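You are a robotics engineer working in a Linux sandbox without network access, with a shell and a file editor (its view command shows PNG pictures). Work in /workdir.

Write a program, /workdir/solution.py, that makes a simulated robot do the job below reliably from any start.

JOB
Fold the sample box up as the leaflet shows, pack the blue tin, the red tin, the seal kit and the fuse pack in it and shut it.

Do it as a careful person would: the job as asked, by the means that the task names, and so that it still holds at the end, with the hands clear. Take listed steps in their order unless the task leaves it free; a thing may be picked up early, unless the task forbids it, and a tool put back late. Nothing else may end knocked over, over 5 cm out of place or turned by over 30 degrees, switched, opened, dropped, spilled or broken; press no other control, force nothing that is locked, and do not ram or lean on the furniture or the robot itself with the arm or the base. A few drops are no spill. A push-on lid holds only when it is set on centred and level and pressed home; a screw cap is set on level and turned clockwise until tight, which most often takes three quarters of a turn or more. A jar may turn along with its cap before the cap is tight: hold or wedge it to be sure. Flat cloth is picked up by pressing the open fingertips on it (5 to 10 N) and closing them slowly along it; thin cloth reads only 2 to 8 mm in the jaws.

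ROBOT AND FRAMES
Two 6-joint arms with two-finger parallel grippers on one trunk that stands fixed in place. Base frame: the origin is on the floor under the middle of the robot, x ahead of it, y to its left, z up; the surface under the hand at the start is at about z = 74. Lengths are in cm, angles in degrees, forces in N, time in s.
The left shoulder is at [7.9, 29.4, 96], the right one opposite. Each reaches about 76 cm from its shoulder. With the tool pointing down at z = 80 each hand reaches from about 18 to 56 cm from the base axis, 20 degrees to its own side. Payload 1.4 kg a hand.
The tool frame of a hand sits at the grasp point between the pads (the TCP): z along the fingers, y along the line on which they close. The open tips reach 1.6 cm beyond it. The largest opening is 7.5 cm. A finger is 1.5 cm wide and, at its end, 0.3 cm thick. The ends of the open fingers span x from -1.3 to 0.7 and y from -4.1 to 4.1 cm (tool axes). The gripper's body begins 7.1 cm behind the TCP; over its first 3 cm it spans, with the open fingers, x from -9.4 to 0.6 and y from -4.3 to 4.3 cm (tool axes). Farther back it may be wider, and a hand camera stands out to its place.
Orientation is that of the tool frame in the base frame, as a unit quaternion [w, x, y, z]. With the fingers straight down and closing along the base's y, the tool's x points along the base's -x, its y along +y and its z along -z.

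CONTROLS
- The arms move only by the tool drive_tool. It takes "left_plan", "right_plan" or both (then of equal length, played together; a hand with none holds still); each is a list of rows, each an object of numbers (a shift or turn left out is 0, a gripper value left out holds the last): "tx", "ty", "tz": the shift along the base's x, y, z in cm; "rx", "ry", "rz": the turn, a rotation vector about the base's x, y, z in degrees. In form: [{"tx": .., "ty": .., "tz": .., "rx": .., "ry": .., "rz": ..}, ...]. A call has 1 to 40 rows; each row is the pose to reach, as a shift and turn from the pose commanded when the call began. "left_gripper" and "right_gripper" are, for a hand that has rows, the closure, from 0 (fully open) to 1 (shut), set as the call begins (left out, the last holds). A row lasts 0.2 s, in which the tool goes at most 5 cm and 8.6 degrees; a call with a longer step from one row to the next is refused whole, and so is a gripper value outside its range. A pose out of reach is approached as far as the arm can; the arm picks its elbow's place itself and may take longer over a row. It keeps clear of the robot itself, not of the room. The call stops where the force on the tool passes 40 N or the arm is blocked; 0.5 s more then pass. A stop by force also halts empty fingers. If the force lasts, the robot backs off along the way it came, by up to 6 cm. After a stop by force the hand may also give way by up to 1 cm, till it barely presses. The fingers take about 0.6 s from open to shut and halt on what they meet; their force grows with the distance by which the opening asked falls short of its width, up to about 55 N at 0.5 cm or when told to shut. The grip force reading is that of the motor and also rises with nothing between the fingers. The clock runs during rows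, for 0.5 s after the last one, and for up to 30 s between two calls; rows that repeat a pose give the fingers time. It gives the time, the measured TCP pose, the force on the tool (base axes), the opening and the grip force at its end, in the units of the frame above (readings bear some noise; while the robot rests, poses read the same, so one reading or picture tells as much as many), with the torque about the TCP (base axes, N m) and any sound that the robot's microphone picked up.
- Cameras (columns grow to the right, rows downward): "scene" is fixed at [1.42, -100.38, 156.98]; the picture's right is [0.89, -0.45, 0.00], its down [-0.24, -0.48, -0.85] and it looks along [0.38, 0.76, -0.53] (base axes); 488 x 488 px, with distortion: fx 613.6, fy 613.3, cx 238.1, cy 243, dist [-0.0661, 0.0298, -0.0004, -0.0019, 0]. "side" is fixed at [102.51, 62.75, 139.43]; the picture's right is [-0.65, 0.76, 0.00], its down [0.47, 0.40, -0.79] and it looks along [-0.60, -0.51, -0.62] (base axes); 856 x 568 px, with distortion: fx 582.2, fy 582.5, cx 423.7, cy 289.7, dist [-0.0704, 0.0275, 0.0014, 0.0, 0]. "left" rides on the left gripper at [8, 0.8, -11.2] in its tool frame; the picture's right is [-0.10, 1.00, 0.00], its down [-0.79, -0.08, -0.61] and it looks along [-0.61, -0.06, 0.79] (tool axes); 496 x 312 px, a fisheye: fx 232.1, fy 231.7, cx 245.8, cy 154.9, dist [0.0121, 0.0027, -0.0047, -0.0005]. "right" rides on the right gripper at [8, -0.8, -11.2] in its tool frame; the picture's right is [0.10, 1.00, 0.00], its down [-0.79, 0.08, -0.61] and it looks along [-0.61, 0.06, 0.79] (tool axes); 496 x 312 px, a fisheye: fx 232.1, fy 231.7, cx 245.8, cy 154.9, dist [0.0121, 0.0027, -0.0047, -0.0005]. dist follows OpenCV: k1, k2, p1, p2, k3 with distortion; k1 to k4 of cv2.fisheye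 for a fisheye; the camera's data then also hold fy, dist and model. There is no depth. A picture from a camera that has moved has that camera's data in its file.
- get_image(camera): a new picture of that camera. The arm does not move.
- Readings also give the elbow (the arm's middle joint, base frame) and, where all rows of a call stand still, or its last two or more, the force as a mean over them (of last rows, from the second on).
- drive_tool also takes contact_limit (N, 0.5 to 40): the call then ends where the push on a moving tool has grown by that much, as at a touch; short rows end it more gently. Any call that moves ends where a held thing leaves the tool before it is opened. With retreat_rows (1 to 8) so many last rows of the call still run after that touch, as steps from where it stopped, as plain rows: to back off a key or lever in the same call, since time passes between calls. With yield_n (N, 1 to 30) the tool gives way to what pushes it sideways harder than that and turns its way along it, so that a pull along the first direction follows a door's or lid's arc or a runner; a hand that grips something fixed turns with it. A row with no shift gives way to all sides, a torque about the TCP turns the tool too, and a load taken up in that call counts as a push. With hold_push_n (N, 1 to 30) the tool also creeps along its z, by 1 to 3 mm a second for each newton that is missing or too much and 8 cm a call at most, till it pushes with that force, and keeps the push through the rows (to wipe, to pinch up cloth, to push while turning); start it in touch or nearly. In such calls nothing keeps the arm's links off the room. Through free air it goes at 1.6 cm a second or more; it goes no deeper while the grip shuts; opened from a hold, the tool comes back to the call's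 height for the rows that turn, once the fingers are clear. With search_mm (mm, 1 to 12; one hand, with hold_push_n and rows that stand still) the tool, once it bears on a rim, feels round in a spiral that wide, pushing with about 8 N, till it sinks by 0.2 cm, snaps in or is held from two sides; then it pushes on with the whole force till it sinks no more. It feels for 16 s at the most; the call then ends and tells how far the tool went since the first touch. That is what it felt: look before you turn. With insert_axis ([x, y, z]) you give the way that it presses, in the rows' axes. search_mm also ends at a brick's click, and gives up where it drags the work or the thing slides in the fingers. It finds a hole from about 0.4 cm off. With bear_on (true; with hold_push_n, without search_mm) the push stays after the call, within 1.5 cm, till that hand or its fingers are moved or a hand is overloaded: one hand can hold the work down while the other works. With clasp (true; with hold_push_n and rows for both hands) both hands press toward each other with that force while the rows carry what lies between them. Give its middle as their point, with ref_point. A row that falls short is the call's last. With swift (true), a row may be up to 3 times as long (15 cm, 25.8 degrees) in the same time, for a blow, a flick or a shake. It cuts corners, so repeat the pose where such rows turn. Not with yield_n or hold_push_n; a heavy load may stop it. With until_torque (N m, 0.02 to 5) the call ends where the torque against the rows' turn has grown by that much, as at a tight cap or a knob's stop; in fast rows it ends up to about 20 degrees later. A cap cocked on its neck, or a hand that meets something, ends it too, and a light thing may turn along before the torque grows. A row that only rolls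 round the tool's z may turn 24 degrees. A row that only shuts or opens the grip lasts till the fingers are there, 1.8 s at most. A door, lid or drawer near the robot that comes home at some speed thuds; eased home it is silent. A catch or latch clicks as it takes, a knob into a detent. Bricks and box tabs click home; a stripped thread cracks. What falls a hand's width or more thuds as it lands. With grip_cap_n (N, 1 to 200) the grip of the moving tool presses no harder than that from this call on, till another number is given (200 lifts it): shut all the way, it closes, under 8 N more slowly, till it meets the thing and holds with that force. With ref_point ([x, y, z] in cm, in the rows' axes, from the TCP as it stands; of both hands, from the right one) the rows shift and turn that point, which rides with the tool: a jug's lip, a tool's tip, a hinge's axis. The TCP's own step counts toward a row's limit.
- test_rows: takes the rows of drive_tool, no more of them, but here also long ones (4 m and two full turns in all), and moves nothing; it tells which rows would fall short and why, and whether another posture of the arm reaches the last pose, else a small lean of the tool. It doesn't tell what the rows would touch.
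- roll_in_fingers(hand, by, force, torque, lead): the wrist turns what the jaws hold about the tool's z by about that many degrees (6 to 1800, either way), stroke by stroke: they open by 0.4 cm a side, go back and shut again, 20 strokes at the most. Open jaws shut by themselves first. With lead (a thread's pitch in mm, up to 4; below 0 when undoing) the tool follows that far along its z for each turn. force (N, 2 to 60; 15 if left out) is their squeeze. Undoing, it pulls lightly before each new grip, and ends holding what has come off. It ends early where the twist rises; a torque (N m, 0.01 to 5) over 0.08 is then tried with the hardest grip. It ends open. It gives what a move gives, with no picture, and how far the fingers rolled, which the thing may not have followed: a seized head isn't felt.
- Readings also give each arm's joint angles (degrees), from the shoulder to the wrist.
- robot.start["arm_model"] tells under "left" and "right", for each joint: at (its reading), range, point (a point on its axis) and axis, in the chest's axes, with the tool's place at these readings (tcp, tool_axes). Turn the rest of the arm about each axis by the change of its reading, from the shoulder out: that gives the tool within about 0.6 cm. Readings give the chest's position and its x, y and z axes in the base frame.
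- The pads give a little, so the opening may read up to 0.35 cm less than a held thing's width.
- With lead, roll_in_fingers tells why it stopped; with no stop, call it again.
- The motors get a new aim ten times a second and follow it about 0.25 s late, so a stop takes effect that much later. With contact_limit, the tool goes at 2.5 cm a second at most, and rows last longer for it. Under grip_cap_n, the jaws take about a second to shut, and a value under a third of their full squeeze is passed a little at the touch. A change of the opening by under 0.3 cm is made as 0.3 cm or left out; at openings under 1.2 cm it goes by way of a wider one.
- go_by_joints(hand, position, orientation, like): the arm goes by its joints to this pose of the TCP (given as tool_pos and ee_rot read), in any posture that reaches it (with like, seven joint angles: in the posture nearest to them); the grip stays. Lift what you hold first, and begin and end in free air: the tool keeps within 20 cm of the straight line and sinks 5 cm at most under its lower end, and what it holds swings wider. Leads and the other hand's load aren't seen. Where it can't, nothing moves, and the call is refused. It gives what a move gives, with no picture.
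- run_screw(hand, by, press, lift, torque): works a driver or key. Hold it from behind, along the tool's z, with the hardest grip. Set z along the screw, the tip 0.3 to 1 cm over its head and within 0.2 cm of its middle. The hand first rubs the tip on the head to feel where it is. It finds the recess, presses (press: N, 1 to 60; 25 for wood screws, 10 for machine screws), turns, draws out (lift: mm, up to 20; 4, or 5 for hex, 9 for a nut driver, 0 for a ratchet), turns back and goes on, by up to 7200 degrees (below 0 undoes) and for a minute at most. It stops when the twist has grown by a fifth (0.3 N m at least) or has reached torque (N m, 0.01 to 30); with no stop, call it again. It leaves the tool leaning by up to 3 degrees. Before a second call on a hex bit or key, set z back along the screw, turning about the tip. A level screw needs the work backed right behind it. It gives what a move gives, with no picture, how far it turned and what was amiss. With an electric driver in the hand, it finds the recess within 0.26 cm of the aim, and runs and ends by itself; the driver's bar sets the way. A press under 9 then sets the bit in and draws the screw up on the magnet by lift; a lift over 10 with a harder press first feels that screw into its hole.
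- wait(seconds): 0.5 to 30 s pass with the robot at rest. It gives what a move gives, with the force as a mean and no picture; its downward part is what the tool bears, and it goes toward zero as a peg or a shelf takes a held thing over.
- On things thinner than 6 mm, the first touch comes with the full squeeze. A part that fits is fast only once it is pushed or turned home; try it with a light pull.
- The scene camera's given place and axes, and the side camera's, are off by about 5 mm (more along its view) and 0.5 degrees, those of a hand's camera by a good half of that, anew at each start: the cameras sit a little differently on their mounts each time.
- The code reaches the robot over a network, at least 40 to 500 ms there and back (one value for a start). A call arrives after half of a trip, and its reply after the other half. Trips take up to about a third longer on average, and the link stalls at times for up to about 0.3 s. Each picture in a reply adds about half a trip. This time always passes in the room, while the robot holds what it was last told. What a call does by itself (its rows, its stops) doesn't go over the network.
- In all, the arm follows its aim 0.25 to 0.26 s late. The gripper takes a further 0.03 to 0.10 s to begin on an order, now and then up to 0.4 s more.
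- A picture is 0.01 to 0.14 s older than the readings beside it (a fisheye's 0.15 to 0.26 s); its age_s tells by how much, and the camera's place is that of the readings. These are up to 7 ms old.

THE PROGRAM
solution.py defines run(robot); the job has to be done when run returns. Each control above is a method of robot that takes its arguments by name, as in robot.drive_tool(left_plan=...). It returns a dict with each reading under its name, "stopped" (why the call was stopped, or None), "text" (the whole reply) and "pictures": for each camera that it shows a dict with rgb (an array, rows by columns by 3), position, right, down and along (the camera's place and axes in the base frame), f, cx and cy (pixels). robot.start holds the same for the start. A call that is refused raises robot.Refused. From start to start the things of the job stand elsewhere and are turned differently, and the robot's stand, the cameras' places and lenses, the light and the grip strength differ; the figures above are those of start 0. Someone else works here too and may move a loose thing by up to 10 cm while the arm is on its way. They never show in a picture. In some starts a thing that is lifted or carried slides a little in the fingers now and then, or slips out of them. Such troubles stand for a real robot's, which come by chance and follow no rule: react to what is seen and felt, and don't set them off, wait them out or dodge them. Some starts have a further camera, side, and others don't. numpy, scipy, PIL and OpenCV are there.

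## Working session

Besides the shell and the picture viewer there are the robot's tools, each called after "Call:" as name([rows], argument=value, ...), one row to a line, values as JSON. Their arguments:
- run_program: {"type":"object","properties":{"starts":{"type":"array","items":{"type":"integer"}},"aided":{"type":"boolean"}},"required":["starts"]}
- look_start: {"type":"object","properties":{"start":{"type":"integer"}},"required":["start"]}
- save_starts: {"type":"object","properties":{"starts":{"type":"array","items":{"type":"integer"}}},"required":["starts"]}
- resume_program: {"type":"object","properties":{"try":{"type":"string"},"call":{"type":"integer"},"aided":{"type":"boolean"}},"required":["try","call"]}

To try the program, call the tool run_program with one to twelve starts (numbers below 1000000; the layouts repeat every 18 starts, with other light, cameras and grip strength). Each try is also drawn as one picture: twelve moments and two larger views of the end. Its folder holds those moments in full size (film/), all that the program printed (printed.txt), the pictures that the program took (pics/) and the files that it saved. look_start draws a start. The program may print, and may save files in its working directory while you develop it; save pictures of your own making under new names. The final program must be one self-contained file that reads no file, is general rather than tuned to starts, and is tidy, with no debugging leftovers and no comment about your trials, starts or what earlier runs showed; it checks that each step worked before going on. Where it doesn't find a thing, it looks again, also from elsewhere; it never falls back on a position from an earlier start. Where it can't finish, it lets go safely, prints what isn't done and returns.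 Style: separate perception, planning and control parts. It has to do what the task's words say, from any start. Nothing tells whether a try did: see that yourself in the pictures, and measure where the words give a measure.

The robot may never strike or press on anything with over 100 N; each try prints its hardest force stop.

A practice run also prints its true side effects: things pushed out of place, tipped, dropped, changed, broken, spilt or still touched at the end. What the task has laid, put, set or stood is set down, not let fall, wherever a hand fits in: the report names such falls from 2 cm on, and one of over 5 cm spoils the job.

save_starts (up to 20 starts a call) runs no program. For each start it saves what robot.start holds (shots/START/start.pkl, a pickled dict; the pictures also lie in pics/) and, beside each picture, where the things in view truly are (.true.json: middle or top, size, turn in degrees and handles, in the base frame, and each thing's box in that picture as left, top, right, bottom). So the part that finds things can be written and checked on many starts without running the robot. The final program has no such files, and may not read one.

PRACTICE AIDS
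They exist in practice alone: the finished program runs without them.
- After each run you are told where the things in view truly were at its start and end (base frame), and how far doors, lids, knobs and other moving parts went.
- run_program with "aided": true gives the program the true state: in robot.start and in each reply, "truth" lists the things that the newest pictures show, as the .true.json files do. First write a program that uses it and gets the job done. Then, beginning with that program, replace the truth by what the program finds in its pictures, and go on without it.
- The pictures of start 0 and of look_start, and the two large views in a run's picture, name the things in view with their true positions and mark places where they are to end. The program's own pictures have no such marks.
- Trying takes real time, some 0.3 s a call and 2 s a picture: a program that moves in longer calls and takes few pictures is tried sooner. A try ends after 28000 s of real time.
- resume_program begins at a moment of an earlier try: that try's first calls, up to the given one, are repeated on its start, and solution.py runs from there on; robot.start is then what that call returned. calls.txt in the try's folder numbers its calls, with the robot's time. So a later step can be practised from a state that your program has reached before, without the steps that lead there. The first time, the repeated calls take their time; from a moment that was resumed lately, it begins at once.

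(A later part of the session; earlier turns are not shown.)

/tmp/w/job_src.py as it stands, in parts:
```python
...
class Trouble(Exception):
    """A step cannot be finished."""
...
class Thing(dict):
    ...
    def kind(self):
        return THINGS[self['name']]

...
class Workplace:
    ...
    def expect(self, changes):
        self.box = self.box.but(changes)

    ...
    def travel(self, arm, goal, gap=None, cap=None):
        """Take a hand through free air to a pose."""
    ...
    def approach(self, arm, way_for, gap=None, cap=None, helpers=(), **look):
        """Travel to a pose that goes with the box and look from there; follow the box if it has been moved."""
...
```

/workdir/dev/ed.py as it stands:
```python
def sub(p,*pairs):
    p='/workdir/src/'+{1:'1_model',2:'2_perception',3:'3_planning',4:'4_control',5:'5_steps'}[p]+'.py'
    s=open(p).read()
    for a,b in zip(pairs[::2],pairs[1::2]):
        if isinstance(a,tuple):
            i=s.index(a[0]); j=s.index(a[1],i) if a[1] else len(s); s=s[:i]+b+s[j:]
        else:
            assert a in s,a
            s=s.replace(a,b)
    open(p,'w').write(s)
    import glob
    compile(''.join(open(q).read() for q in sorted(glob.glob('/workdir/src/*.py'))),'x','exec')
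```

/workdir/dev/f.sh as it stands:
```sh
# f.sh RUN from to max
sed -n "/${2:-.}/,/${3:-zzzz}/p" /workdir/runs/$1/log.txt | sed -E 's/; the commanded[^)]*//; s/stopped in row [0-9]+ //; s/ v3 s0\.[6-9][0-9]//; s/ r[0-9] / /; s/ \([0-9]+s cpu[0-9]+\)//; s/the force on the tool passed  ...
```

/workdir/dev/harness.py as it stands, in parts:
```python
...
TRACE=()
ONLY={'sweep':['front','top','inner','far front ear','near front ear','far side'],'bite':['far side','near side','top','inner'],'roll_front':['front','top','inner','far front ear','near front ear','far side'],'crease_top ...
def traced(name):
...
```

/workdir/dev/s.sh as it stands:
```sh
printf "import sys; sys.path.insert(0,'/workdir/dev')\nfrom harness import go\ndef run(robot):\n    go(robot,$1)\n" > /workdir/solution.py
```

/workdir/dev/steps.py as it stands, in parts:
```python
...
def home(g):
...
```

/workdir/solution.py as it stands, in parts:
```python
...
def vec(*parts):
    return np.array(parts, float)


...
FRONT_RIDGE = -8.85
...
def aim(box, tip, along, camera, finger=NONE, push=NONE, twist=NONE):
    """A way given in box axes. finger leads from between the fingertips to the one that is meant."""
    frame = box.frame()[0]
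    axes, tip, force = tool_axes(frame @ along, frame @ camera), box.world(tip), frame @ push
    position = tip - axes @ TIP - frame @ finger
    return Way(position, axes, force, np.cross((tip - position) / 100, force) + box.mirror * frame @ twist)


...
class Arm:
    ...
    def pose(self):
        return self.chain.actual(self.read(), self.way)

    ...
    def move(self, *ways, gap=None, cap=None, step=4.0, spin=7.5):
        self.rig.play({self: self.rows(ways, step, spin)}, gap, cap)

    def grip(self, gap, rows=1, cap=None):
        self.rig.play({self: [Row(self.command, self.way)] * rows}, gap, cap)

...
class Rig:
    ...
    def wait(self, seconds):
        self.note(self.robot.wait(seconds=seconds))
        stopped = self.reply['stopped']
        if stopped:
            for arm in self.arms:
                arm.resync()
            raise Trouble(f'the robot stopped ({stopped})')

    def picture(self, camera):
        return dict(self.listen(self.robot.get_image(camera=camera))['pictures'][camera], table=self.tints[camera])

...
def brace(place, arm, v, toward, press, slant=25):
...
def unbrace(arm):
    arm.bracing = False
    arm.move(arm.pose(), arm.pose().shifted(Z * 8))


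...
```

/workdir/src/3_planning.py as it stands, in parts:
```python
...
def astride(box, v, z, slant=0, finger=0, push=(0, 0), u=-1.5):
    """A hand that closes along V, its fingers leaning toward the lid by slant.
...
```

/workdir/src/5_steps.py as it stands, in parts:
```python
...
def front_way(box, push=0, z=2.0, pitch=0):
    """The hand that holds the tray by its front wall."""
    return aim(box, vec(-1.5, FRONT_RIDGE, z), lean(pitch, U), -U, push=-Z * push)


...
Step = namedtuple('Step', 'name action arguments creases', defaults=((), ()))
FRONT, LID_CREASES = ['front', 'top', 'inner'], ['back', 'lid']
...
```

View /tmp/w/a.png

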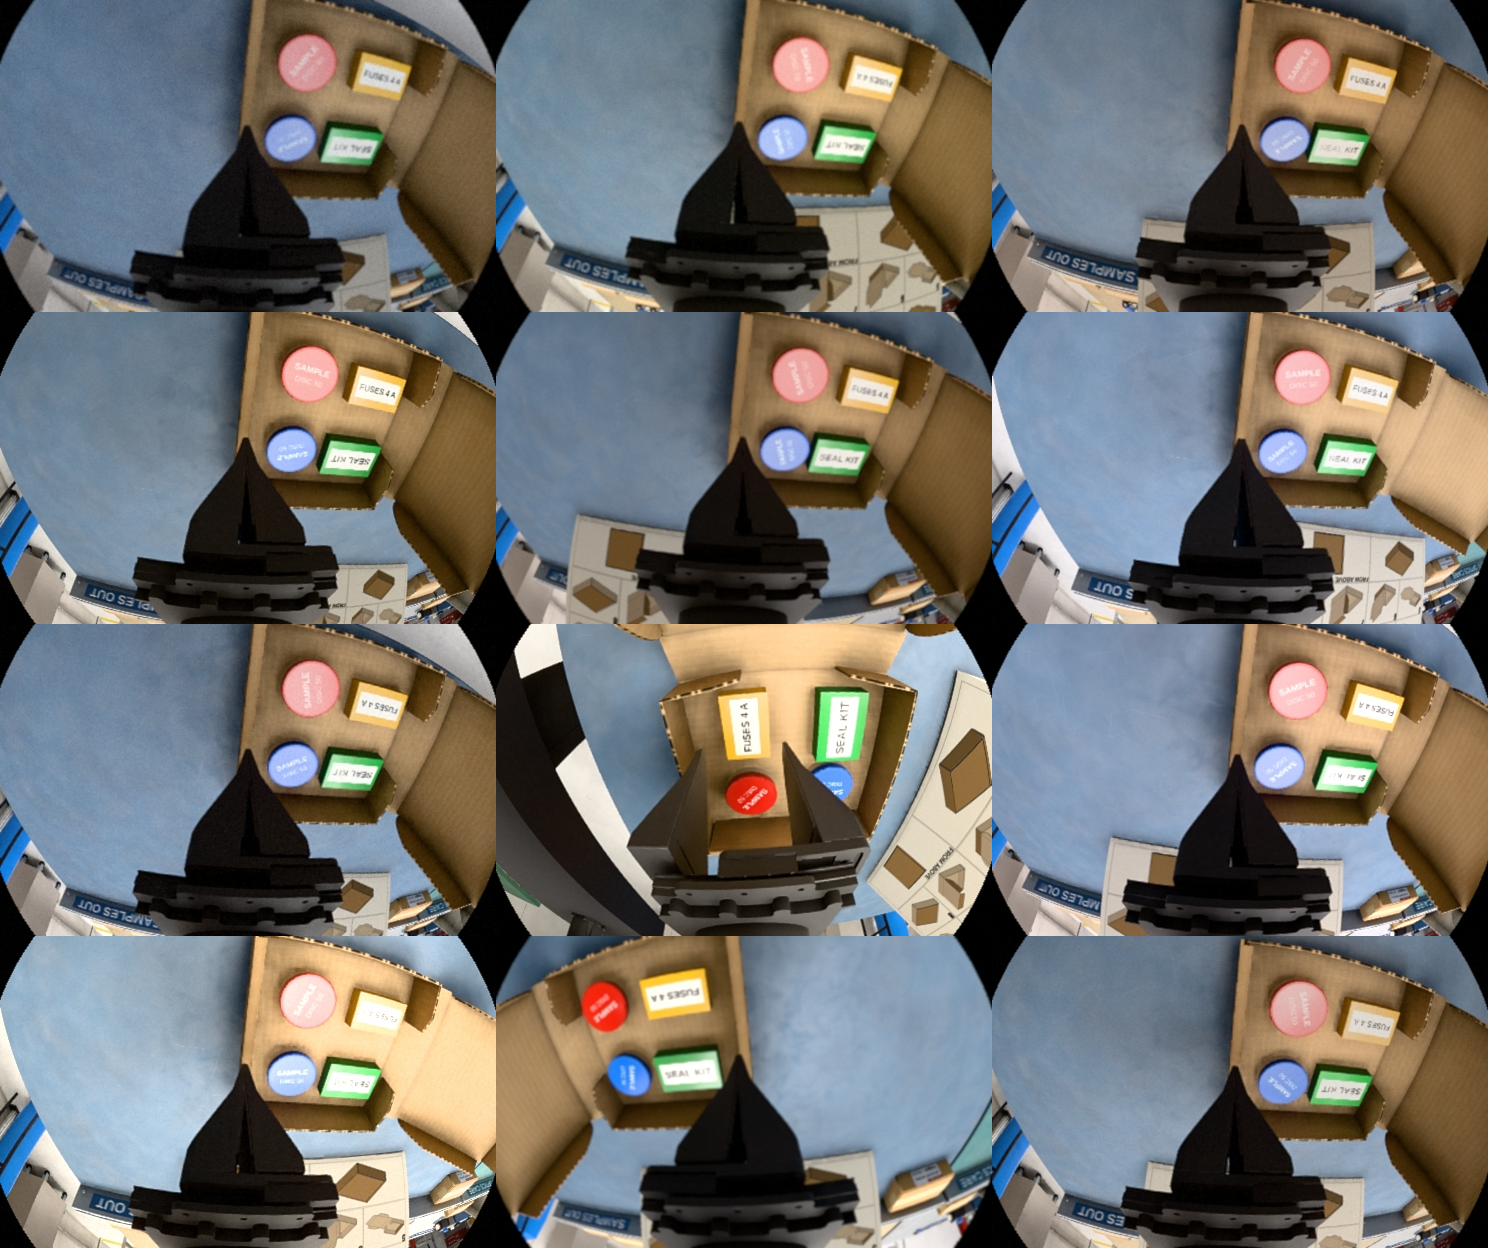

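```bash
cd /workdir; for r in runs/139_* runs/141_*; do echo $r $(grep -E "== ck(9|10|14|20) " $r/log.txt | sed -E 's/== (ck[0-9]+) (n[0-9]+) (t[0-9]+).*top ([0-9]+) inner ([0-9]+).*/\1 \2 \3 \4\/\5/' | tr '\n' ' '); done | cut -c6-; cat > /tmp/pre.py <<'E'
arm=place.front
def pinch(z, down=0, out=0):
    return aim(place.box, vec(-1.5, FRONT_RIDGE, z), -Z, -U, push=vec(0, -out, -down), twist=-U * 0.02 * out)
F=['front','top','inner']
brace(place, place.back, 4.5, -V, 20, 33)
arm.move(pinch(6), pinch(1.9), step=2); st('at',arm,F)
for secs in (5,15,30):
    arm.grip(0, rows=6, cap=20); st('grip',arm,F)
    arm.move(pinch(1.3, 27, 15), step=0.7); st('down',arm,F)
    place.rig.wait(secs); st('waited',arm,F)
    arm.move(pinch(1.4, 3)); st('eased',arm,F)
    arm.move(arm.pose(), gap=2.2); st('open',arm,F)
    place.rig.wait(3); st('free',arm,F)
    arm.move(pinch(1.9))
arm.move(pinch(8)); unbrace(place.back)
place.rig.wait(30); place.rig.picture('scene'); st('end',arm,F)
E
cp /tmp/pre.py dev/pre1.py; sh dev/s.sh "'141_start50',10,9,pre='g=dict(globals(),place=place); exec(open(\"/workdir/dev/pre1.py\").read(),g)'"; cat solution.py
```

```text
139_start37 ck9 n428 t608 70/110 ck10 n438 t628 80/99 ck14 n554 t828 81/98 ck20 n679 t1053 81/98
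139_start38 ck9 n403 t661 75/105 ck10 n411 t678 82/97 ck14 n526 t904 83/96 ck20 n664 t1187 84/96
139_start41 ck9 n448 t603 70/110 ck10 n457 t621 80/99 ck14 n572 t816 80/100 ck20 n723 t1081 80/99
139_start42 ck9 n486 t665 72/108 ck10 n494 t679 80/99 ck14 n611 t879 80/99 ck20 n738 t1109 80/98
139_start43 ck9 n447 t688 75/105 ck10 n455 t704 82/97 ck14 n570 t917 84/96 ck20 n735 t1224 84/95
139_start48 ck9 n408 t544 76/104 ck10 n416 t558 81/98 ck14 n531 t746 82/97
141_start39 ck9 n428 t616 75/105 ck10 n436 t630 81/98 ck14 n551 t827 82/98 ck20 n676 t1064 82/97
141_start40 ck9 n397 t592 76/104 ck10 n405 t607 82/98 ck14 n520 t816 82/97 ck20 n645 t1048 82/97
141_start44 ck9 n408 t608 76/104 ck10 n416 t623 81/98 ck14 n534 t835 82/96 ck20 n672 t1094 83/96
141_start45 ck9 n396 t638 71/109 ck10 n404 t654 80/98 ck14 n520 t873 81/98 ck20 n659 t1146 82/98
141_start46 ck9 n460 t625 72/108 ck10 n469 t643 80/99 ck14 n589 t841 81/98 ck20 n715 t1062 81/98
141_start47 ck9 n397 t606 71/109 ck10 n405 t621 81/98 ck14 n522 t832 81/98 ck20 n650 t1080 81/98
141_start49 ck9 n451 t605 71/109 ck10 n459 t619 80/99 ck14 n574 t808 81/98 ck20 n713 t1049 81/98
141_start50 ck9 n394 t695 77/104 ck10 n402 t711 82/98 ck14 n516 t946 83/96 ck20 n641 t1214 84/96
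141_start51 ck9 n400 t652 75/105 ck10 n408 t668 82/97 ck14 n527 t905 83/96 ck20 n669 t1196 83/96
141_start52 ck9 n396 t544 70/110 ck10 n404 t558 81/98 ck14 n520 t753 80/99
141_start53 ck9 n420 t688 70/110 ck10 n430 t711 80/99 ck14 n546 t937 80/99 ck20 n674 t1201 81/98
141_start66 ck9 n410 t689 76/105 ck10 n418 t706 82/97 ck14 n536 t942 84/96 ck20 n681 t1242 84/95
import sys; sys.path.insert(0,'/workdir/dev')
from harness import go
def run(robot):
    go(robot,'141_start50',10,9,pre='g=dict(globals(),place=place); exec(open("/workdir/dev/pre1.py").read(),g)')
```

```bash
cd /workdir; sh dev/s.sh "'141_start49',10,9,pre='g=dict(globals(),place=place); exec(open(\"/workdir/dev/pre1.py\").read(),g)'"
```

```text
(no output)
```

Call:
resume_program(try="141_start49", call=459, aided=true)

```text
start 49: the program ran to its end; ended at 751 s after 29 calls; force stops 0; side effects: none; picture: runs/154_start49/film.png
truly, at the start (base frame, cm): sample box middle [35.5, -8.9, 74.1], turned 19.0 degrees; blue tin middle [61.9, -35.6, 74.9], turned 8.0 degrees; sample box inside top [35.5, -8.7, 74.3], turned 19.0 degrees; red tin middle [31.3, -37.2, 74.9], turned -173.0 degrees; seal kit middle [32.2, 37.8, 74.9], turned -4.0 degrees; fuse pack middle [43.1, 34.1, 74.9], turned 106.0 degrees; sample box inner wall middle [41.1, -25.1, 74.1], turned to 0.0 degrees (shut 90.0, open 0.0); sample box wall top middle [40.2, -22.5, 74.1], turned to -0.0 degrees (shut 90.0, open 0.0); sample box front wall middle [39.3, -19.9, 74.1], turned to -0.0 degrees (shut 90.0, open 0.0); sample box left front ear middle [27.9, -24.0, 74.1], turned to -0.0 degrees (shut 90.0, open 0.0); sample box lid middle [28.1, 12.6, 74.1], turned to 0.0 degrees (shut 90.0, open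 0.0); sample box right lid wing middle [38.5, 16.5, 74.1], turned to 0.0 degrees (shut 90.0, open 0.0); sample box right front ear middle [50.8, -16.0, 74.1], turned to -0.0 degrees (shut 90.0, open 0.0); sample box back wall middle [31.7, 2.1, 74.1], turned to -0.0 degrees (shut 90.0, open 0.0); sample box right back ear middle [43.2, 6.0, 74.1], turned to 0.0 degrees (shut 90.0, open 0.0); sample box lid flap middle [24.6, 22.6, 74.1], turned to 0.0 degrees (shut 90.0, open 0.0)
truly, at the end (base frame, cm): sample box middle [35.0, -3.8, 74.2], turned -2.0 degrees; blue tin middle [61.9, -35.6, 74.9], turned 8.0 degrees; sample box inside top [35.0, -3.6, 74.3], turned -2.0 degrees; red tin middle [31.3, -37.2, 74.9], turned -173.0 degrees; seal kit middle [31.4, 41.3, 74.9], turned 3.0 degrees; fuse pack middle [47.6, 39.3, 74.9], turned 113.0 degrees; sample box wall top middle [34.6, -12.7, 79.1], turned to 89.0 degrees (shut 90.0, open 0.0); sample box inner wall middle [34.7, -12.3, 76.7], turned to 90.2 degrees (shut 90.0, open 0.0); sample box front wall middle [34.6, -13.0, 76.6], turned to 89.4 degrees (shut 90.0, open 0.0); sample box left front ear middle [27.9, -12.4, 76.6], turned to 89.6 degrees (shut 90.0, open 0.0); sample box left back ear middle [28.4, 5.6, 76.6], turned to 83.3 degrees (shut 90.0, open 0.0); sample box right front ear middle [41.4, -12.9, 76.6], turned to 89.6 degrees (shut 90.0, open 0.0); sample box right back ear middle [42.3, 5.1, 76.6], turned to 82.7 degrees (shut 90.0, open 0.0); sample box back wall middle [35.4, 7.8, 74.2], turned to -0.0 degrees (shut 90.0, open 0.0); sample box left side middle [25.3, -3.4, 76.6], turned to 90.0 degrees (shut 90.0, open 0.0); sample box right side middle [44.7, -4.2, 76.6], turned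 to 89.2 degrees (shut 90.0, open 0.0)
truly, parts that move: sample box inner wall turns from 90 (shut) to 0 (open) degrees: 0 at the start, 0 to 109.1 on the way, 90.2 at the end; sample box wall top turns from 90 (shut) to 0 (open) degrees: -0 at the start, -0.2 to 98.3 on the way, 89 at the end; sample box front wall turns from 90 (shut) to 0 (open) degrees: -0 at the start, -1.5 to 90.7 on the way, 89.4 at the end; sample box left front ear turns from 90 (shut) to 0 (open) degrees: -0 at the start, -50.6 to 160.9 on the way, 89.6 at the end; sample box lid turns from 90 (shut) to 0 (open) degrees: 0 at the start, 0 to 1.2 on the way, 0 at the end; sample box right lid wing turns from 90 (shut) to 0 (open) degrees: 0 at the start, 0 to 0.1 on the way, 0.1 at the end; sample box right front ear turns from 90 (shut) to 0 (open) degrees: -0 at the start, -33.4 to 155.4 on the way, 89.6 at the end; sample box back wall turns from 90 (shut) to 0 (open) degrees: -0 at the start, -1.4 to 0.3 on the way, -0 at the end
```

```bash
cd /workdir; sh dev/f.sh 154_start49 . zzz 40 130
```

```text
 look 461 v1 s0.61 e(1.0,-0.1,-0) at(35.0,-3.6,-2)
 at r [-2.6 -8.7 2 ] d[0.1 -0 0.1] F[1 -1 -2] g2.19 f90 t80 i99
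 grip r [-2.7 -8.8 1.8] d[0 -0.1 -0.1] F[-1 -1 -1] g0.90 f90 t81 i99
 down r [-2.9 -9.1 1.4] d[-0.2 -0.5 0.1] F[0 -16 -26] g0.90 f90 t82 i99
 waited r [-2.9 -9.1 1.4] d[-0.2 -0.5 0.1] F[0 -15 -26] g0.92 f90 t83 i97
 eased r [-2.7 -8.9 1.8] d[0.1 -0.2 0.4] F[-4 -4 -6] g0.90 f90 t83 i97
 open r [-2.8 -9.2 1.7] d[-0.1 -0.3 -0.1] F[-1 -1 3] g2.21 f90 t83 i96
 free r [-2.8 -9.2 1.7] d[-0.1 -0.4 -0.1] F[0 0 1] g2.21 f90 t83 i96
 grip r [-2.7 -8.8 1.8] d[0 -0.1 -0.1] F[0 0 1] g0.90 f90 t83 i97
 down r [-2.9 -9.1 1.4] d[-0.1 -0.5 0.1] F[-2 -15 -27] g0.90 f90 t83 i97
 waited r [-2.9 -9.1 1.4] d[-0.1 -0.5 0.1] F[-1 -14 -27] g0.90 f90 t86 i94
 eased r [-2.8 -8.6 1.8] d[0 -0.1 0.4] F[-3 -1 -4] g0.90 f90 t86 i94
 open r [-3 -8.8 1.7] d[-0.3 -0.2 -0.1] F[-4 -2 3] g2.21 f89 t85 i94
 free r [-3 -8.8 1.7] d[-0.3 -0.2 -0.1] F[0 0 0] g2.21 f89 t85 i94
 grip r [-3 -8.7 1.7] d[-0.2 -0.2 -0.2] F[0 0 0] g0.90 f90 t86 i95
 down r [-3.1 -9.1 1.3] d[-0.4 -0.6 0 ] F[1 -15 -26] g0.92 f90 t86 i94
 waited r [-3.1 -9.1 1.3] d[-0.4 -0.7 -0 ] F[0 -15 -27] g0.92 f90 t90 i90
 eased r [-2.9 -8.8 1.6] d[-0.2 -0.4 0.2] F[1 0 -5] g0.90 f90 t90 i90
 open r [-3.1 -9 1.5] d[-0.1 -0.2 -0.1] F[0 0 1] g2.21 f89 t89 i90
 free r [-3 -9 1.5] d[-0.1 -0.2 -0.1] F[1 0 -1] g2.21 f89 t89 i90
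 end r [-2.7 -8.6 7.5] d[0.1 -0.2 -0.5] F[0 0 2] g2.21 f89 t89 i90
```

```bash
cd /workdir; cat > /tmp/e.py <<'E'
import sys; sys.path.insert(0,'/workdir/dev')
from ed import sub
sub(3,'thing.kind.length / 2 - 5.8','thing.kind.length / 2 - 6.1',('def crease_moment','# --- the arms'),'')
sub(5,'''    """Pinch the doubled wall and bear down and outward, so that the inner wall creeps down till its tabs click home."""
''','''    """Pinch the doubled wall and bear down and outward, so that the inner wall creeps down till its tabs click home.

    It takes about a minute more till the wall stands on the base and its top is level.
    """
''','''        if place.rig.clicks >= 2:
            break
        arm.move(arm.pose(), gap=1.8)
''','''        arm.move(arm.pose(), gap=1.8)
''','''                place.rig.wait(2.5)
        arm.move(pinch(1.4, 3))
''','''                place.rig.wait(2.5)
        locked = place.rig.clicks >= 2
        for _ in range(2 if locked else 0):
            place.rig.wait(30)
        arm.move(pinch(1.4, 3))
        if locked:
            break
''','''    if place.rig.clicks < 2:
        raise Trouble('the tabs do not click home')
    place.expect({'top': 80, 'inner': 100})
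''','''    if not locked:
        raise Trouble('the tabs do not click home')
    place.expect({'top': 88, 'inner': 92})
''')
E
python3 /tmp/e.py; sh dev/s.sh "'141_start53',9,9,retry=4,trace=['click_home']"
```

```text
(no output)
```

Call:
resume_program(try="141_start53", call=420, aided=true)

```text
start 53: the program ran to its end; ended at 773 s after 12 calls; force stops 0; side effects: none; picture: runs/155_start53/film.png
truly, at the start (base frame, cm): sample box middle [37.8, 4.7, 74.1], turned -17.0 degrees; blue tin middle [31.9, -29.3, 74.9], turned -54.0 degrees; sample box inside top [37.9, 4.8, 74.3], turned -17.0 degrees; red tin middle [45.4, -19.9, 74.9], turned -76.0 degrees; seal kit middle [47.6, 48.2, 74.9], turned -134.0 degrees; fuse pack middle [31.6, 47.6, 74.9], turned -176.0 degrees; sample box left back ear middle [29.7, 19.3, 74.1], turned to 0.0 degrees (shut 90.0, open 0.0); sample box left front ear middle [22.8, -3.0, 74.1], turned to -0.0 degrees (shut 90.0, open 0.0); sample box front wall middle [34.4, -6.4, 74.1], turned to -0.0 degrees (shut 90.0, open 0.0); sample box wall top middle [33.6, -9.1, 74.1], turned to -0.0 degrees (shut 90.0, open 0.0); sample box inner wall middle [32.8, -11.7, 74.1], turned to 0.0 degrees (shut 90.0, open 0.0); sample box left lid wing middle [34.0, 30.0, 74.1], turned to 0.0 degrees (shut 90.0, open 0.0); sample box back wall middle [41.2, 15.8, 74.1], turned to -0.0 degrees (shut 90.0, open 0.0); sample box lid middle [44.5, 26.4, 74.1], turned to 0.0 degrees (shut 90.0, open 0.0); sample box left side middle [26.2, 8.2, 74.1], turned to 0.0 degrees (shut 90.0, open 0.0); sample box right front ear middle [46.0, -10.1, 74.1], turned to -0.0 degrees (shut 90.0, open 0.0)
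truly, at the end (base frame, cm): sample box middle [34.7, -3.1, 74.2], turned -2.0 degrees; blue tin middle [38.8, -35.2, 74.9], turned -60.0 degrees; sample box inside top [34.7, -2.9, 74.3], turned -2.0 degrees; red tin middle [48.7, -29.1, 74.9], turned -90.0 degrees; seal kit middle [47.6, 48.2, 74.9], turned -134.0 degrees; fuse pack middle [31.6, 47.6, 74.9], turned -176.0 degrees; sample box wall top middle [34.5, -11.9, 79.1], turned to 81.3 degrees (shut 90.0, open 0.0); sample box inner wall middle [34.5, -11.6, 76.7], turned to 97.8 degrees (shut 90.0, open 0.0); sample box front wall middle [34.5, -12.3, 76.6], turned to 89.5 degrees (shut 90.0, open 0.0); sample box left front ear middle [27.7, -11.7, 76.6], turned to 89.6 degrees (shut 90.0, open 0.0); sample box left back ear middle [28.1, 6.2, 76.6], turned to 83.8 degrees (shut 90.0, open 0.0); sample box right front ear middle [41.2, -12.1, 76.6], turned to 89.6 degrees (shut 90.0, open 0.0); sample box right back ear middle [41.9, 5.9, 76.6], turned to 82.8 degrees (shut 90.0, open 0.0); sample box back wall middle [35.1, 8.5, 74.1], turned to -0.0 degrees (shut 90.0, open 0.0); sample box left side middle [25.1, -2.8, 76.6], turned to 90.0 degrees (shut 90.0, open 0.0); sample box right side middle [44.4, -3.4, 76.6], turned to 90.2 degrees (shut 90.0, open 0.0)
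truly, parts that move: sample box left back ear turns from 90 (shut) to 0 (open) degrees: 0 at the start, -46.7 to 160.1 on the way, 83.8 at the end; sample box left front ear turns from 90 (shut) to 0 (open) degrees: -0 at the start, -46.7 to 160.1 on the way, 89.6 at the end; sample box front wall turns from 90 (shut) to 0 (open) degrees: -0 at the start, -1 to 90.6 on the way, 89.5 at the end; sample box wall top turns from 90 (shut) to 0 (open) degrees: -0 at the start, -0.1 to 98.4 on the way, 81.3 at the end; sample box inner wall turns from 90 (shut) to 0 (open) degrees: 0 at the start, 0 to 109.7 on the way, 97.8 at the end; sample box left lid wing turns from 90 (shut) to 0 (open) degrees: 0 at the start, 0 to 0.1 on the way, 0.1 at the end; sample box back wall turns from 90 (shut) to 0 (open) degrees: -0 at the start, -3 to 0.2 on the way, -0 at the end; sample box lid turns from 90 (shut) to 0 (open) degrees: 0 at the start, -0.1 to 2.4 on the way, 0.1 at the end
```

```bash
cd /workdir; sh dev/f.sh 155_start53 . zzz 40 130; sh dev/s.sh "'141_start40',9,19,retry=4,trace=['click_home']"
```

```text
 421 r [-1.8 -9.1 1.3] d[0 -0.1 -0 ] F[0 -1 -1] g1.76 f90 t70 i109
 422 r [-1.8 -9.2 1.7] d[0 -0.1 -0.2] F[-2 -1 2] g1.76 f90 t70 i109
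 423 r [-1.9 -8.9 1.7] d[-0 0 -0.2] F[0 -1 0] g0.87 f90 t71 i110
 424 r [-2.1 -9.2 1.3] d[-0.2 -0.2 0 ] F[-2 -19 -29] g0.88 f90 t74 i106
 425 r [-2 -9.2 1.4] d[-0.2 -0.2 0.1] F[-1 -16 -25] g0.90 f90 t79 i102
 TEXT 426 704.6 ['heard: click, click']
 426 r [-2 -9.2 1.3] d[-0.2 -0.2 0 ] F[-1 -17 -26] g0.90 f90 t80 i100
 427 r [-2 -9.2 1.2] d[-0.2 -0.4 -0.1] F[1 -15 -27] g0.90 f90 t81 i100
 428 r [-2.1 -9.2 1.2] d[-0.2 -0.5 -0.1] F[1 -15 -26] g0.90 f90 t82 i99
 429 r [-1.7 -9 1.6] d[0.1 -0.3 0.2] F[-2 -4 -1] g0.90 f90 t82 i99
 430 r [-1.8 -9.1 1.5] d[-0.1 -0.1 -0 ] F[-4 -3 2] g2.18 f90 t81 i98
 431 r [-1.8 -8.9 7.7] d[0 -0.2 -0.3] F[6 3 0] g2.18 f90 t81 i98
== ck10 n432 t773 lock the tabs (34.7,-3.1,-2) f90 t81 i98 fs 90 ffe 90 fbe 83 ns 90 nfe 90 nbe 84
```

Call:
resume_program(try="141_start40", call=397, aided=true)

```text
start 40: the program ran to its end; ended at 1130 s after 259 calls; force stops 0; side effects: none; picture: runs/156_start40/film.png
truly, at the start (base frame, cm): sample box middle [40.9, 2.1, 74.1], turned 169.0 degrees; blue tin middle [56.0, -26.7, 74.9], turned 159.0 degrees; sample box inside top [40.8, 2.0, 74.3], turned 169.0 degrees; red tin middle [28.3, -38.5, 74.9], turned 125.0 degrees; seal kit middle [50.0, 26.9, 74.9], turned 166.0 degrees; fuse pack middle [29.4, 35.8, 74.9], turned 44.0 degrees; sample box right lid wing middle [25.5, -18.3, 74.1], turned to 0.0 degrees (shut 90.0, open 0.0); sample box right back ear middle [26.8, -6.9, 74.1], turned to 0.0 degrees (shut 90.0, open 0.0); sample box back wall middle [38.6, -9.3, 74.1], turned to -0.0 degrees (shut 90.0, open 0.0); sample box lid middle [36.5, -20.2, 74.1], turned to 0.0 degrees (shut 90.0, open 0.0); sample box right front ear middle [31.2, 16.0, 74.1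], turned to -0.0 degrees (shut 90.0, open 0.0); sample box right side middle [29.0, 4.5, 74.1], turned to 0.0 degrees (shut 90.0, open 0.0); sample box front wall middle [43.1, 13.6, 74.1], turned to -0.0 degrees (shut 90.0, open 0.0); sample box wall top middle [43.6, 16.3, 74.1], turned to -0.0 degrees (shut 90.0, open 0.0); sample box lid flap middle [34.4, -30.6, 74.1], turned to 0.0 degrees (shut 90.0, open 0.0); sample box inner wall middle [44.2, 19.0, 74.1], turned to 0.0 degrees (shut 90.0, open 0.0)
truly, at the end (base frame, cm): sample box middle [38.5, 5.5, 74.1], turned 177.0 degrees; red tin middle [34.2, 0.1, 75.2], turned -72.0 degrees; seal kit middle [43.0, 7.6, 75.2], turned 87.0 degrees; fuse pack middle [34.5, 8.9, 75.2], turned -93.0 degrees; sample box wall top middle [39.0, 14.3, 79.1], turned to 84.2 degrees (shut 90.0, open 0.0); sample box front wall middle [39.0, 14.6, 76.6], turned to 89.4 degrees (shut 90.0, open 0.0); sample box inner wall middle [38.9, 13.9, 76.7], turned to 95.0 degrees (shut 90.0, open 0.0); sample box lid flap middle [38.9, 13.5, 76.4], turned to 85.1 degrees (shut 90.0, open 0.0); sample box right side middle [28.9, 5.9, 76.6], turned to 89.6 degrees (shut 90.0, open 0.0); sample box right lid wing middle [29.2, 5.4, 76.8], turned to 87.9 degrees (shut 90.0, open 0.0); sample box lid middle [38.5, 4.7, 78.7], turned to 94.6 degrees (shut 90.0, open 0.0); sample box right back ear middle [31.2, -3.1, 76.6], turned to 89.4 degrees (shut 90.0, open 0.0); sample box back wall middle [38.1, -3.8, 76.6], turned to 87.5 degrees (shut 90.0, open 0.0); sample box left side middle [48.2, 5.0, 76.6], turned to 89.6 degrees (shut 90.0, open 0.0); sample box left lid wing middle [47.7, 4.6, 76.8], turned to 90.8 degrees (shut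 90.0, open 0.0)
truly, parts that move: sample box right lid wing turns from 90 (shut) to 0 (open) degrees: 0 at the start, 0 to 150.7 on the way, 87.9 at the end; sample box right back ear turns from 90 (shut) to 0 (open) degrees: 0 at the start, -42.9 to 160.4 on the way, 89.4 at the end; sample box back wall turns from 90 (shut) to 0 (open) degrees: -0 at the start, -2.1 to 90.5 on the way, 87.5 at the end; sample box lid turns from 90 (shut) to 0 (open) degrees: 0 at the start, -1.1 to 94.7 on the way, 94.6 at the end; sample box right front ear turns from 90 (shut) to 0 (open) degrees: -0 at the start, -43 to 160.2 on the way, 89.6 at the end; sample box right side turns from 90 (shut) to 0 (open) degrees: 0 at the start, 0 to 150.3 on the way, 89.6 at the end; sample box front wall turns from 90 (shut) to 0 (open) degrees: -0 at the start, -1.8 to 90.6 on the way, 89.4 at the end; sample box wall top turns from 90 (shut) to 0 (open) degrees: -0 at the start, -0.1 to 98.5 on the way, 84.2 at the end
```

```bash
cd /workdir; sh dev/f.sh 156_start40 . ck10 40 130; grep -E "PRINT|FAIL|ck20" runs/156_start40/log.txt | cut -c1-160
```

```text
 398 l [-1.4 -8.9 1.3] d[0.1 -0.1 -0 ] F[0 0 0] g1.85 f90 t78 i101
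 399 l [-1.6 -9.2 1.6] d[-0 -0.2 -0.3] F[-1 0 2] g1.85 f90 t79 i100
 TEXT 400 596.5 ['heard: click, click']
 400 l [-1.5 -8.9 1.6] d[0 0.1 -0.3] F[-2 -2 0] g0.89 f90 t80 i100
 401 l [-1.8 -9.1 1.3] d[-0.2 -0.1 0 ] F[0 -16 -26] g0.89 f90 t81 i99
 402 l [-1.9 -9.1 1.3] d[-0.2 -0.3 0 ] F[1 -15 -26] g0.89 f90 t82 i99
 403 l [-1.9 -9.1 1.3] d[-0.2 -0.4 -0 ] F[1 -15 -26] g0.89 f90 t82 i98
 404 l [-1.6 -8.9 1.6] d[0.1 -0.2 0.2] F[0 2 -6] g0.89 f90 t82 i98
 405 l [-1.6 -9.2 1.4] d[-0 -0.4 -0.2] F[0 0 0] g2.18 f90 t82 i97
 406 l [-1.9 -9.1 7.7] d[-0.2 -0.4 -0.3] F[1 1 2] g2.18 f90 t82 i97
== ck10 n407 t668 lock the tabs (33.8,3.0,-177) f90 t82 i97 fs 90 ffe 90 fbe 82 ns 89 nfe 90 nbe 84
 look 436 e(-0.0,0.0,-0) at(37.9,7.2,175) back 16/16 lid -1/-1
 look 446 e(0.1,-0.2,-0) at(37.9,7.4,175) back 39/90 lid 8/8
== ck11 n446 t740 raise the lid (37.9,7.4,175) f90 t84 i97 back 90 lid 8 fs 89 ffe 90 fbe 90 ns 89 nfe 90 nbe 85
 look 457 e(0.2,0.1,0) at(41.4,8.0,159) back 39/90 fw -1/0
 462 r [6.9 21 14.5] d[-0.4 0.5 -0.2] F[-2 -1 -3] g0.20 back 90 lid 13 flap -17 fw 158
 look 471 e(0.0,-0.2,0) at(41.2,8.3,159) back 34/90 fw 89/91
== ck12 n471 t785 bend the far wing (41.2,8.3,159) f90 t84 i97 back 90 lid 4 flap -6 fs 89 ffe 90 fbe 84 fw 91 ns 89 nfe 90 nbe 84
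 look 481 e(-0.1,0.7,1) at(41.4,7.6,159) back 37/38 nw 2/0
 486 r [-6.3 23.4 10.6] d[1.3 0.6 0.4] F[2 -2 -3] g0.33 back 38 lid 5 flap -24 fw 91 nw 151
 look 496 e(-0.2,0.1,-1) at(41.8,8.2,157) back 33/36 nw 87/87
== ck13 n496 t833 bend the near wing (41.8,8.2,157) f90 t84 i96 back 36 lid 5 flap -11 fs 89 ffe 90 fbe 84 fw 91 ns 89 nfe 90 nbe 
 look 504 e(0.3,-0.2,-0) at(38.5,5.1,177) back 33/36 flap -10/-11
 508 r [1.2 28.1 11.1] d[0.6 -0.3 0 ] F[3 -2 0] g0.20 back 36 lid 6 flap 100 fw 91 nw 87
 look 515 e(-0.1,0.0,-1) at(38.6,5.0,177) back 29/36 flap 59/56
== ck14 n522 t878 bend the flap (38.5,5.3,177) f89 t84 i95 back 36 lid 6 flap 56 fs 89 ffe 90 fbe 83 fw 91 ns 89 nfe 90 nbe 84 nw 
 close True blue tin [52 -37.4] e[-0.3 -0.2] 0
 pick blue tin ('right', 76, 0, 5.41)
 set blue tin [42.6 0.5] e[0.1 -0.8] 0
 close True blue tin [42.9 0.2] e[-0.2 -0.5] 0
== ck15 n542 t919 pack the blue tin (38.5,5.3,177) f89 t84 i95 back 30 lid 6 flap 56 fs 89 ffe 90 fbe 83 fw 91 ns 89 nfe 90 nbe 84
 close True red tin [28.4 -38.8] e[-0.1 0.3] 0
 pick red tin ('right', 105, 0, 5.41)
 set red tin [33.9 0.9] e[0.3 -0.9] 0
 close True red tin [34.2 0.6] e[0 -0.6] 0
== ck16 n561 t958 pack the red tin (38.5,5.3,177) f89 t84 i95 back 30 lid 6 flap 56 fs 89 ffe 90 fbe 83 fw 91 ns 89 nfe 90 nbe 84 
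 close True seal kit [49.6 27.3] e[0.4 -0.4] 1
 pick seal kit ('left', 165, 0, 4.49)
 set seal kit [42.8 7.8] e[0.2 -0.4] -1
 close True seal kit [43 7.3] e[0 0.1] 0
== ck20 n656 t1130 (72s cpu2) shut the lid (38.5,5.5,177) front 89 top 84 inner 95 back 88 lid 95 flap 85 fs 90 ffe 90 fbe 89 fw 91 ns 90 nfe 90 nbe 89 nw 88
```

```bash
cd /workdir; cat > dev/pre1.py <<'E'
arm=place.front
F=['front','top','inner']
def bearing(z, down=0):
    return astride(place.box, -6.9, z, 45, push=(-0.2*down, -down), u=0)
place.approach(arm, lambda box: front_way(box, z=10), 0, 45)
place.travel(arm, bearing(8))
for down,secs in ((14,3),(20,3),(20,8),(26,8)):
    arm.move(bearing(5.5), bearing(4.5, down), step=0.7); st('down',arm,F)
    place.rig.wait(secs); st('waited',arm,F)
    arm.move(bearing(5.5), bearing(7), step=1); st('free',arm,F)
place.rig.wait(30); place.rig.picture('scene'); st('end',arm,F)
E
sh dev/s.sh "'141_start53',10,9,pre='g=dict(globals(),place=place); exec(open(\"/workdir/dev/pre1.py\").read(),g)'"
```

```text
(no output)
```

Call:
resume_program(try="141_start53", call=430, aided=true)

```text
start 53: the program ran to its end; ended at 805 s after 19 calls; force stops 0; side effects: none; picture: runs/157_start53/film.png
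truly, at the start (base frame, cm): sample box middle [37.8, 4.7, 74.1], turned -17.0 degrees; blue tin middle [31.9, -29.3, 74.9], turned -54.0 degrees; sample box inside top [37.9, 4.8, 74.3], turned -17.0 degrees; red tin middle [45.4, -19.9, 74.9], turned -76.0 degrees; seal kit middle [47.6, 48.2, 74.9], turned -134.0 degrees; fuse pack middle [31.6, 47.6, 74.9], turned -176.0 degrees; sample box left back ear middle [29.7, 19.3, 74.1], turned to 0.0 degrees (shut 90.0, open 0.0); sample box left front ear middle [22.8, -3.0, 74.1], turned to -0.0 degrees (shut 90.0, open 0.0); sample box front wall middle [34.4, -6.4, 74.1], turned to -0.0 degrees (shut 90.0, open 0.0); sample box wall top middle [33.6, -9.1, 74.1], turned to -0.0 degrees (shut 90.0, open 0.0); sample box inner wall middle [32.8, -11.7, 74.1], turned to 0.0 degrees (shut 90.0, open 0.0); sample box left lid wing middle [34.0, 30.0, 74.1], turned to 0.0 degrees (shut 90.0, open 0.0); sample box back wall middle [41.2, 15.8, 74.1], turned to -0.0 degrees (shut 90.0, open 0.0); sample box lid middle [44.5, 26.4, 74.1], turned to 0.0 degrees (shut 90.0, open 0.0); sample box left side middle [26.2, 8.2, 74.1], turned to 0.0 degrees (shut 90.0, open 0.0); sample box right front ear middle [46.0, -10.1, 74.1], turned to -0.0 degrees (shut 90.0, open 0.0)
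truly, at the end (base frame, cm): sample box middle [34.7, -2.9, 74.2], turned -2.0 degrees; blue tin middle [38.8, -35.2, 74.9], turned -60.0 degrees; sample box inside top [34.7, -2.7, 74.3], turned -2.0 degrees; red tin middle [48.7, -29.1, 74.9], turned -90.0 degrees; seal kit middle [47.6, 48.2, 74.9], turned -134.0 degrees; fuse pack middle [31.6, 47.6, 74.9], turned -176.0 degrees; sample box wall top middle [34.4, -11.7, 79.0], turned to 95.0 degrees (shut 90.0, open 0.0); sample box inner wall middle [34.4, -11.3, 76.6], turned to 84.2 degrees (shut 90.0, open 0.0); sample box front wall middle [34.4, -12.0, 76.6], turned to 89.4 degrees (shut 90.0, open 0.0); sample box right front ear middle [41.1, -11.9, 76.6], turned to 89.6 degrees (shut 90.0, open 0.0); sample box left front ear middle [27.7, -11.5, 76.6], turned to 89.6 degrees (shut 90.0, open 0.0); sample box left back ear middle [28.1, 6.5, 76.6], turned to 83.8 degrees (shut 90.0, open 0.0); sample box right back ear middle [41.9, 6.1, 76.6], turned to 82.8 degrees (shut 90.0, open 0.0); sample box back wall middle [35.0, 8.8, 74.2], turned to -0.1 degrees (shut 90.0, open 0.0); sample box left side middle [25.1, -2.6, 76.6], turned to 90.0 degrees (shut 90.0, open 0.0); sample box right side middle [44.3, -3.2, 76.6], turned to 90.2 degrees (shut 90.0, open 0.0)
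truly, parts that move: sample box left back ear turns from 90 (shut) to 0 (open) degrees: 0 at the start, 0 to 83.8 on the way, 83.8 at the end; sample box left front ear turns from 90 (shut) to 0 (open) degrees: -0 at the start, -0 to 89.6 on the way, 89.6 at the end; sample box front wall turns from 90 (shut) to 0 (open) degrees: -0 at the start, -0 to 90 on the way, 89.4 at the end; sample box wall top turns from 90 (shut) to 0 (open) degrees: -0 at the start, -0 to 95 on the way, 95 at the end; sample box inner wall turns from 90 (shut) to 0 (open) degrees: 0 at the start, 0 to 109.6 on the way, 84.2 at the end; sample box left lid wing turns from 90 (shut) to 0 (open) degrees: 0 at the start, 0 to 0 on the way, 0 at the end; sample box back wall turns from 90 (shut) to 0 (open) degrees: -0 at the start, -0.1 to -0 on the way, -0.1 at the end; sample box lid turns from 90 (shut) to 0 (open) degrees: 0 at the start, 0 to 0 on the way, 0 at the end
```

```bash
cd /workdir; sh dev/f.sh 157_start53 . zzz 40 130
```

```text
 down r [-0.1 -7.9 4.6] d[0.1 -0.6 0.1] F[0 -1 -17] g0.00 f89 t86 i94
 waited r [-0.1 -7.9 4.6] d[0.1 -0.6 0.1] F[1 -1 -17] g0.00 f89 t86 i93
 free r [-0.2 -7.4 6.6] d[-0.1 -0.2 -0.4] F[-1 -1 2] g0.00 f89 t86 i93
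 down r [-0.1 -8 4.6] d[0.1 -0.7 0.1] F[2 -2 -24] g0.00 f90 t95 i84
 waited r [-0.1 -8 4.6] d[0.1 -0.7 0.1] F[2 -2 -24] g0.00 f90 t95 i84
 free r [-0.3 -7.5 6.7] d[-0.1 -0.2 -0.3] F[4 1 0] g0.00 f90 t95 i84
 down r [-0.1 -8 4.6] d[0.1 -0.7 0.1] F[0 1 -25] g0.00 f90 t95 i84
 waited r [-0.1 -8 4.6] d[0.1 -0.7 0.1] F[1 0 -26] g0.00 f90 t95 i84
 free r [-0.3 -7.5 6.8] d[-0.1 -0.3 -0.2] F[0 0 2] g0.00 f90 t95 i84
 down r [-0.3 -8 4.4] d[-0.2 -0.9 -0.1] F[2 -3 -29] g0.00 f90 t95 i84
 waited r [-0.4 -8 4.4] d[-0.2 -0.9 -0.1] F[2 -3 -30] g0.00 f90 t95 i84
 free r [-0.2 -7.4 6.6] d[-0.1 -0.2 -0.4] F[0 0 2] g0.00 f89 t95 i84
 end r [-0.2 -7.3 6.7] d[0 -0.2 -0.3] F[-1 0 1] g0.00 f89 t95 i84
```

```bash
cd /workdir; cat > /tmp/e.py <<'E'
import sys; sys.path.insert(0,'/workdir/dev')
from ed import sub
sub(5,'''    """Pinch the doubled wall and bear down and outward, so that the inner wall creeps down till its tabs click home.

    It takes about a minute more till the wall stands on the base and its top is level.
    """
''','''    """Pinch the doubled wall and bear down and outward, so that the inner wall creeps down till its tabs click home."""
''','''        arm.move(arm.pose(), gap=1.8)
''','''        if place.rig.clicks >= 2:
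            break
        arm.move(arm.pose(), gap=1.8)
''','''        locked = place.rig.clicks >= 2
        for _ in range(2 if locked else 0):
            place.rig.wait(30)
        arm.move(pinch(1.4, 3))
        if locked:
            break
''','''        arm.move(pinch(1.4, 3))
''','''    if not locked:
        raise Trouble('the tabs do not click home')
    place.expect({'top': 88, 'inner': 92})
''','''    if place.rig.clicks < 2:
        raise Trouble('the tabs do not click home')
    place.expect({'top': 80, 'inner': 100})


def seat_wall(place):
    """Press on the ridge of the doubled wall with the flank of the shut fingers, which drives the tabs all the way in."""
    arm = place.front

    def bearing(z, down=0):
        return astride(place.box, -6.6, z, 45, push=(0, -down), u=0)

    place.approach(arm, lambda box: front_way(box, z=10), 0, 45)
    arm.move(bearing(8))
    arm.move(bearing(5.2), bearing(4.2, 18), step=0.7)
    place.rig.wait(2)
    arm.move(bearing(5.2), bearing(8), step=1.5)
    place.expect({'top': 90, 'inner': 90})
''','''         Step('lock the tabs', click_home, [], FRONT),
''','''         Step('lock the tabs', click_home, [], FRONT),
         Step('press the inner wall home', seat_wall),
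''')
E
python3 /tmp/e.py; sh dev/s.sh "'141_start40',9,11,retry=4,trace=['seat_wall']"; sed -i "s/'click_home':\['front','top','inner'\]/&,'seat_wall':['front','top','inner']/" dev/harness.py
```

```text
(no output)
```

Call:
resume_program(try="141_start40", call=397, aided=true)

```text
start 40: the program ran to its end; ended at 692 s after 54 calls; force stops 0; side effects: sample box front is still touched; sample box inner is still touched; picture: runs/158_start40/film.png
truly, at the start (base frame, cm): sample box middle [40.9, 2.1, 74.1], turned 169.0 degrees; blue tin middle [56.0, -26.7, 74.9], turned 159.0 degrees; sample box inside top [40.8, 2.0, 74.3], turned 169.0 degrees; red tin middle [28.3, -38.5, 74.9], turned 125.0 degrees; seal kit middle [50.0, 26.9, 74.9], turned 166.0 degrees; fuse pack middle [29.4, 35.8, 74.9], turned 44.0 degrees; sample box right lid wing middle [25.5, -18.3, 74.1], turned to 0.0 degrees (shut 90.0, open 0.0); sample box right back ear middle [26.8, -6.9, 74.1], turned to 0.0 degrees (shut 90.0, open 0.0); sample box back wall middle [38.6, -9.3, 74.1], turned to -0.0 degrees (shut 90.0, open 0.0); sample box lid middle [36.5, -20.2, 74.1], turned to 0.0 degrees (shut 90.0, open 0.0); sample box right front ear middle [31.2, 16.0, 74.1], turned to -0.0 degrees (shut 90.0, open 0.0); sample box right side middle [29.0, 4.5, 74.1], turned to 0.0 degrees (shut 90.0, open 0.0); sample box front wall middle [43.1, 13.6, 74.1], turned to -0.0 degrees (shut 90.0, open 0.0); sample box wall top middle [43.6, 16.3, 74.1], turned to -0.0 degrees (shut 90.0, open 0.0); sample box lid flap middle [34.4, -30.6, 74.1], turned to 0.0 degrees (shut 90.0, open 0.0); sample box inner wall middle [44.2, 19.0, 74.1], turned to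 0.0 degrees (shut 90.0, open 0.0)
truly, at the end (base frame, cm): sample box middle [37.6, 7.7, 74.1], turned 175.0 degrees; blue tin middle [51.7, -37.6, 74.9], turned 146.0 degrees; sample box inside top [37.6, 7.5, 74.3], turned 175.0 degrees; red tin middle [28.3, -38.5, 74.9], turned 125.0 degrees; seal kit middle [50.0, 26.9, 74.9], turned 166.0 degrees; fuse pack middle [29.4, 35.8, 74.9], turned 44.0 degrees; sample box inner wall middle [38.4, 16.2, 76.6], turned to 89.1 degrees (shut 90.0, open 0.0); sample box front wall middle [38.4, 16.8, 76.6], turned to 89.5 degrees (shut 90.0, open 0.0); sample box wall top middle [38.4, 16.5, 79.0], turned to 91.5 degrees (shut 90.0, open 0.0); sample box right front ear middle [31.7, 17.1, 76.6], turned to 89.6 degrees (shut 90.0, open 0.0); sample box lid flap middle [35.4, -18.3, 91.4], turned to 1.0 degrees (shut 90.0, open 0.0); sample box right side middle [28.0, 8.5, 76.6], turned to 89.3 degrees (shut 90.0, open 0.0); sample box left side middle [47.3, 6.9, 76.6], turned to 89.3 degrees (shut 90.0, open 0.0); sample box right back ear middle [30.0, -0.7, 76.6], turned to 85.2 degrees (shut 90.0, open 0.0); sample box lid middle [36.0, -11.1, 83.6], turned to 7.8 degrees (shut 90.0, open 0.0); sample box left back ear middle [43.8, -1.9, 76.6], turned to 85.2 degrees (shut 90.0, open 0.0)
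truly, parts that move: sample box right lid wing turns from 90 (shut) to 0 (open) degrees: 0 at the start, 0 to 0.1 on the way, 0.1 at the end; sample box right back ear turns from 90 (shut) to 0 (open) degrees: 0 at the start, 0 to 90.1 on the way, 85.2 at the end; sample box back wall turns from 90 (shut) to 0 (open) degrees: -0 at the start, -0.1 to 90.5 on the way, 90.5 at the end; sample box lid turns from 90 (shut) to 0 (open) degrees: 0 at the start, -1.3 to 21.9 on the way, 7.8 at the end; sample box right front ear turns from 90 (shut) to 0 (open) degrees: -0 at the start, -0 to 90 on the way, 89.6 at the end; sample box right side turns from 90 (shut) to 0 (open) degrees: 0 at the start, 0 to 89.7 on the way, 89.3 at the end; sample box front wall turns from 90 (shut) to 0 (open) degrees: -0 at the start, -0 to 90.1 on the way, 89.5 at the end; sample box wall top turns from 90 (shut) to 0 (open) degrees: -0 at the start, -0 to 93.5 on the way, 91.5 at the end
```

```bash
cd /workdir; sh dev/f.sh 158_start40 . zzz 40 130; sh dev/s.sh "'141_start49',10,20,retry=4,trace=['seat_wall']"
```

```text
 TEXT 400 595.9 ['heard: click, click']
== ck10 n405 t606 lock the tabs (33.8,2.7,-177) f90 t81 i98 fs 90 ffe 90 fbe 82 ns 89 nfe 90 nbe 84
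 408 l [0.1 -6.9 8.2] d[0.2 -0.1 0.2] F[0 -1 -2] g0.00 f90 t81 i98
 409 l [-0.1 -7.2 4.3] d[-0.1 -0.5 0.1] F[1 0 -22] g0.00 f90 t92 i87
 410 l [-0.1 -7.2 4.3] d[-0.1 -0.5 0.1] F[1 0 -20] g0.00 f90 t93 i86
 411 l [-0.3 -7 7.7] d[-0.2 -0.3 -0.3] F[1 -1 2] g0.00 f89 t93 i86
== ck11 n411 t619 press the inner wall home (33.8,2.7,-177) f89 t93 i86 fs 90 ffe 90 fbe 82 ns 90 nfe 90 nbe 84
 look 441 e(-0.1,0.2,-0) at(37.6,7.2,175) back 15/15 lid -1/-1
 look 451 e(0.1,-0.2,-0) at(37.6,7.7,175) back 39/90 lid 8/8
== ck12 n451 t691 raise the lid (37.6,7.7,175) f90 t92 i89 back 90 lid 8 flap 1 fs 89 ffe 90 fbe 85 ns 89 nfe 90 nbe 85
```

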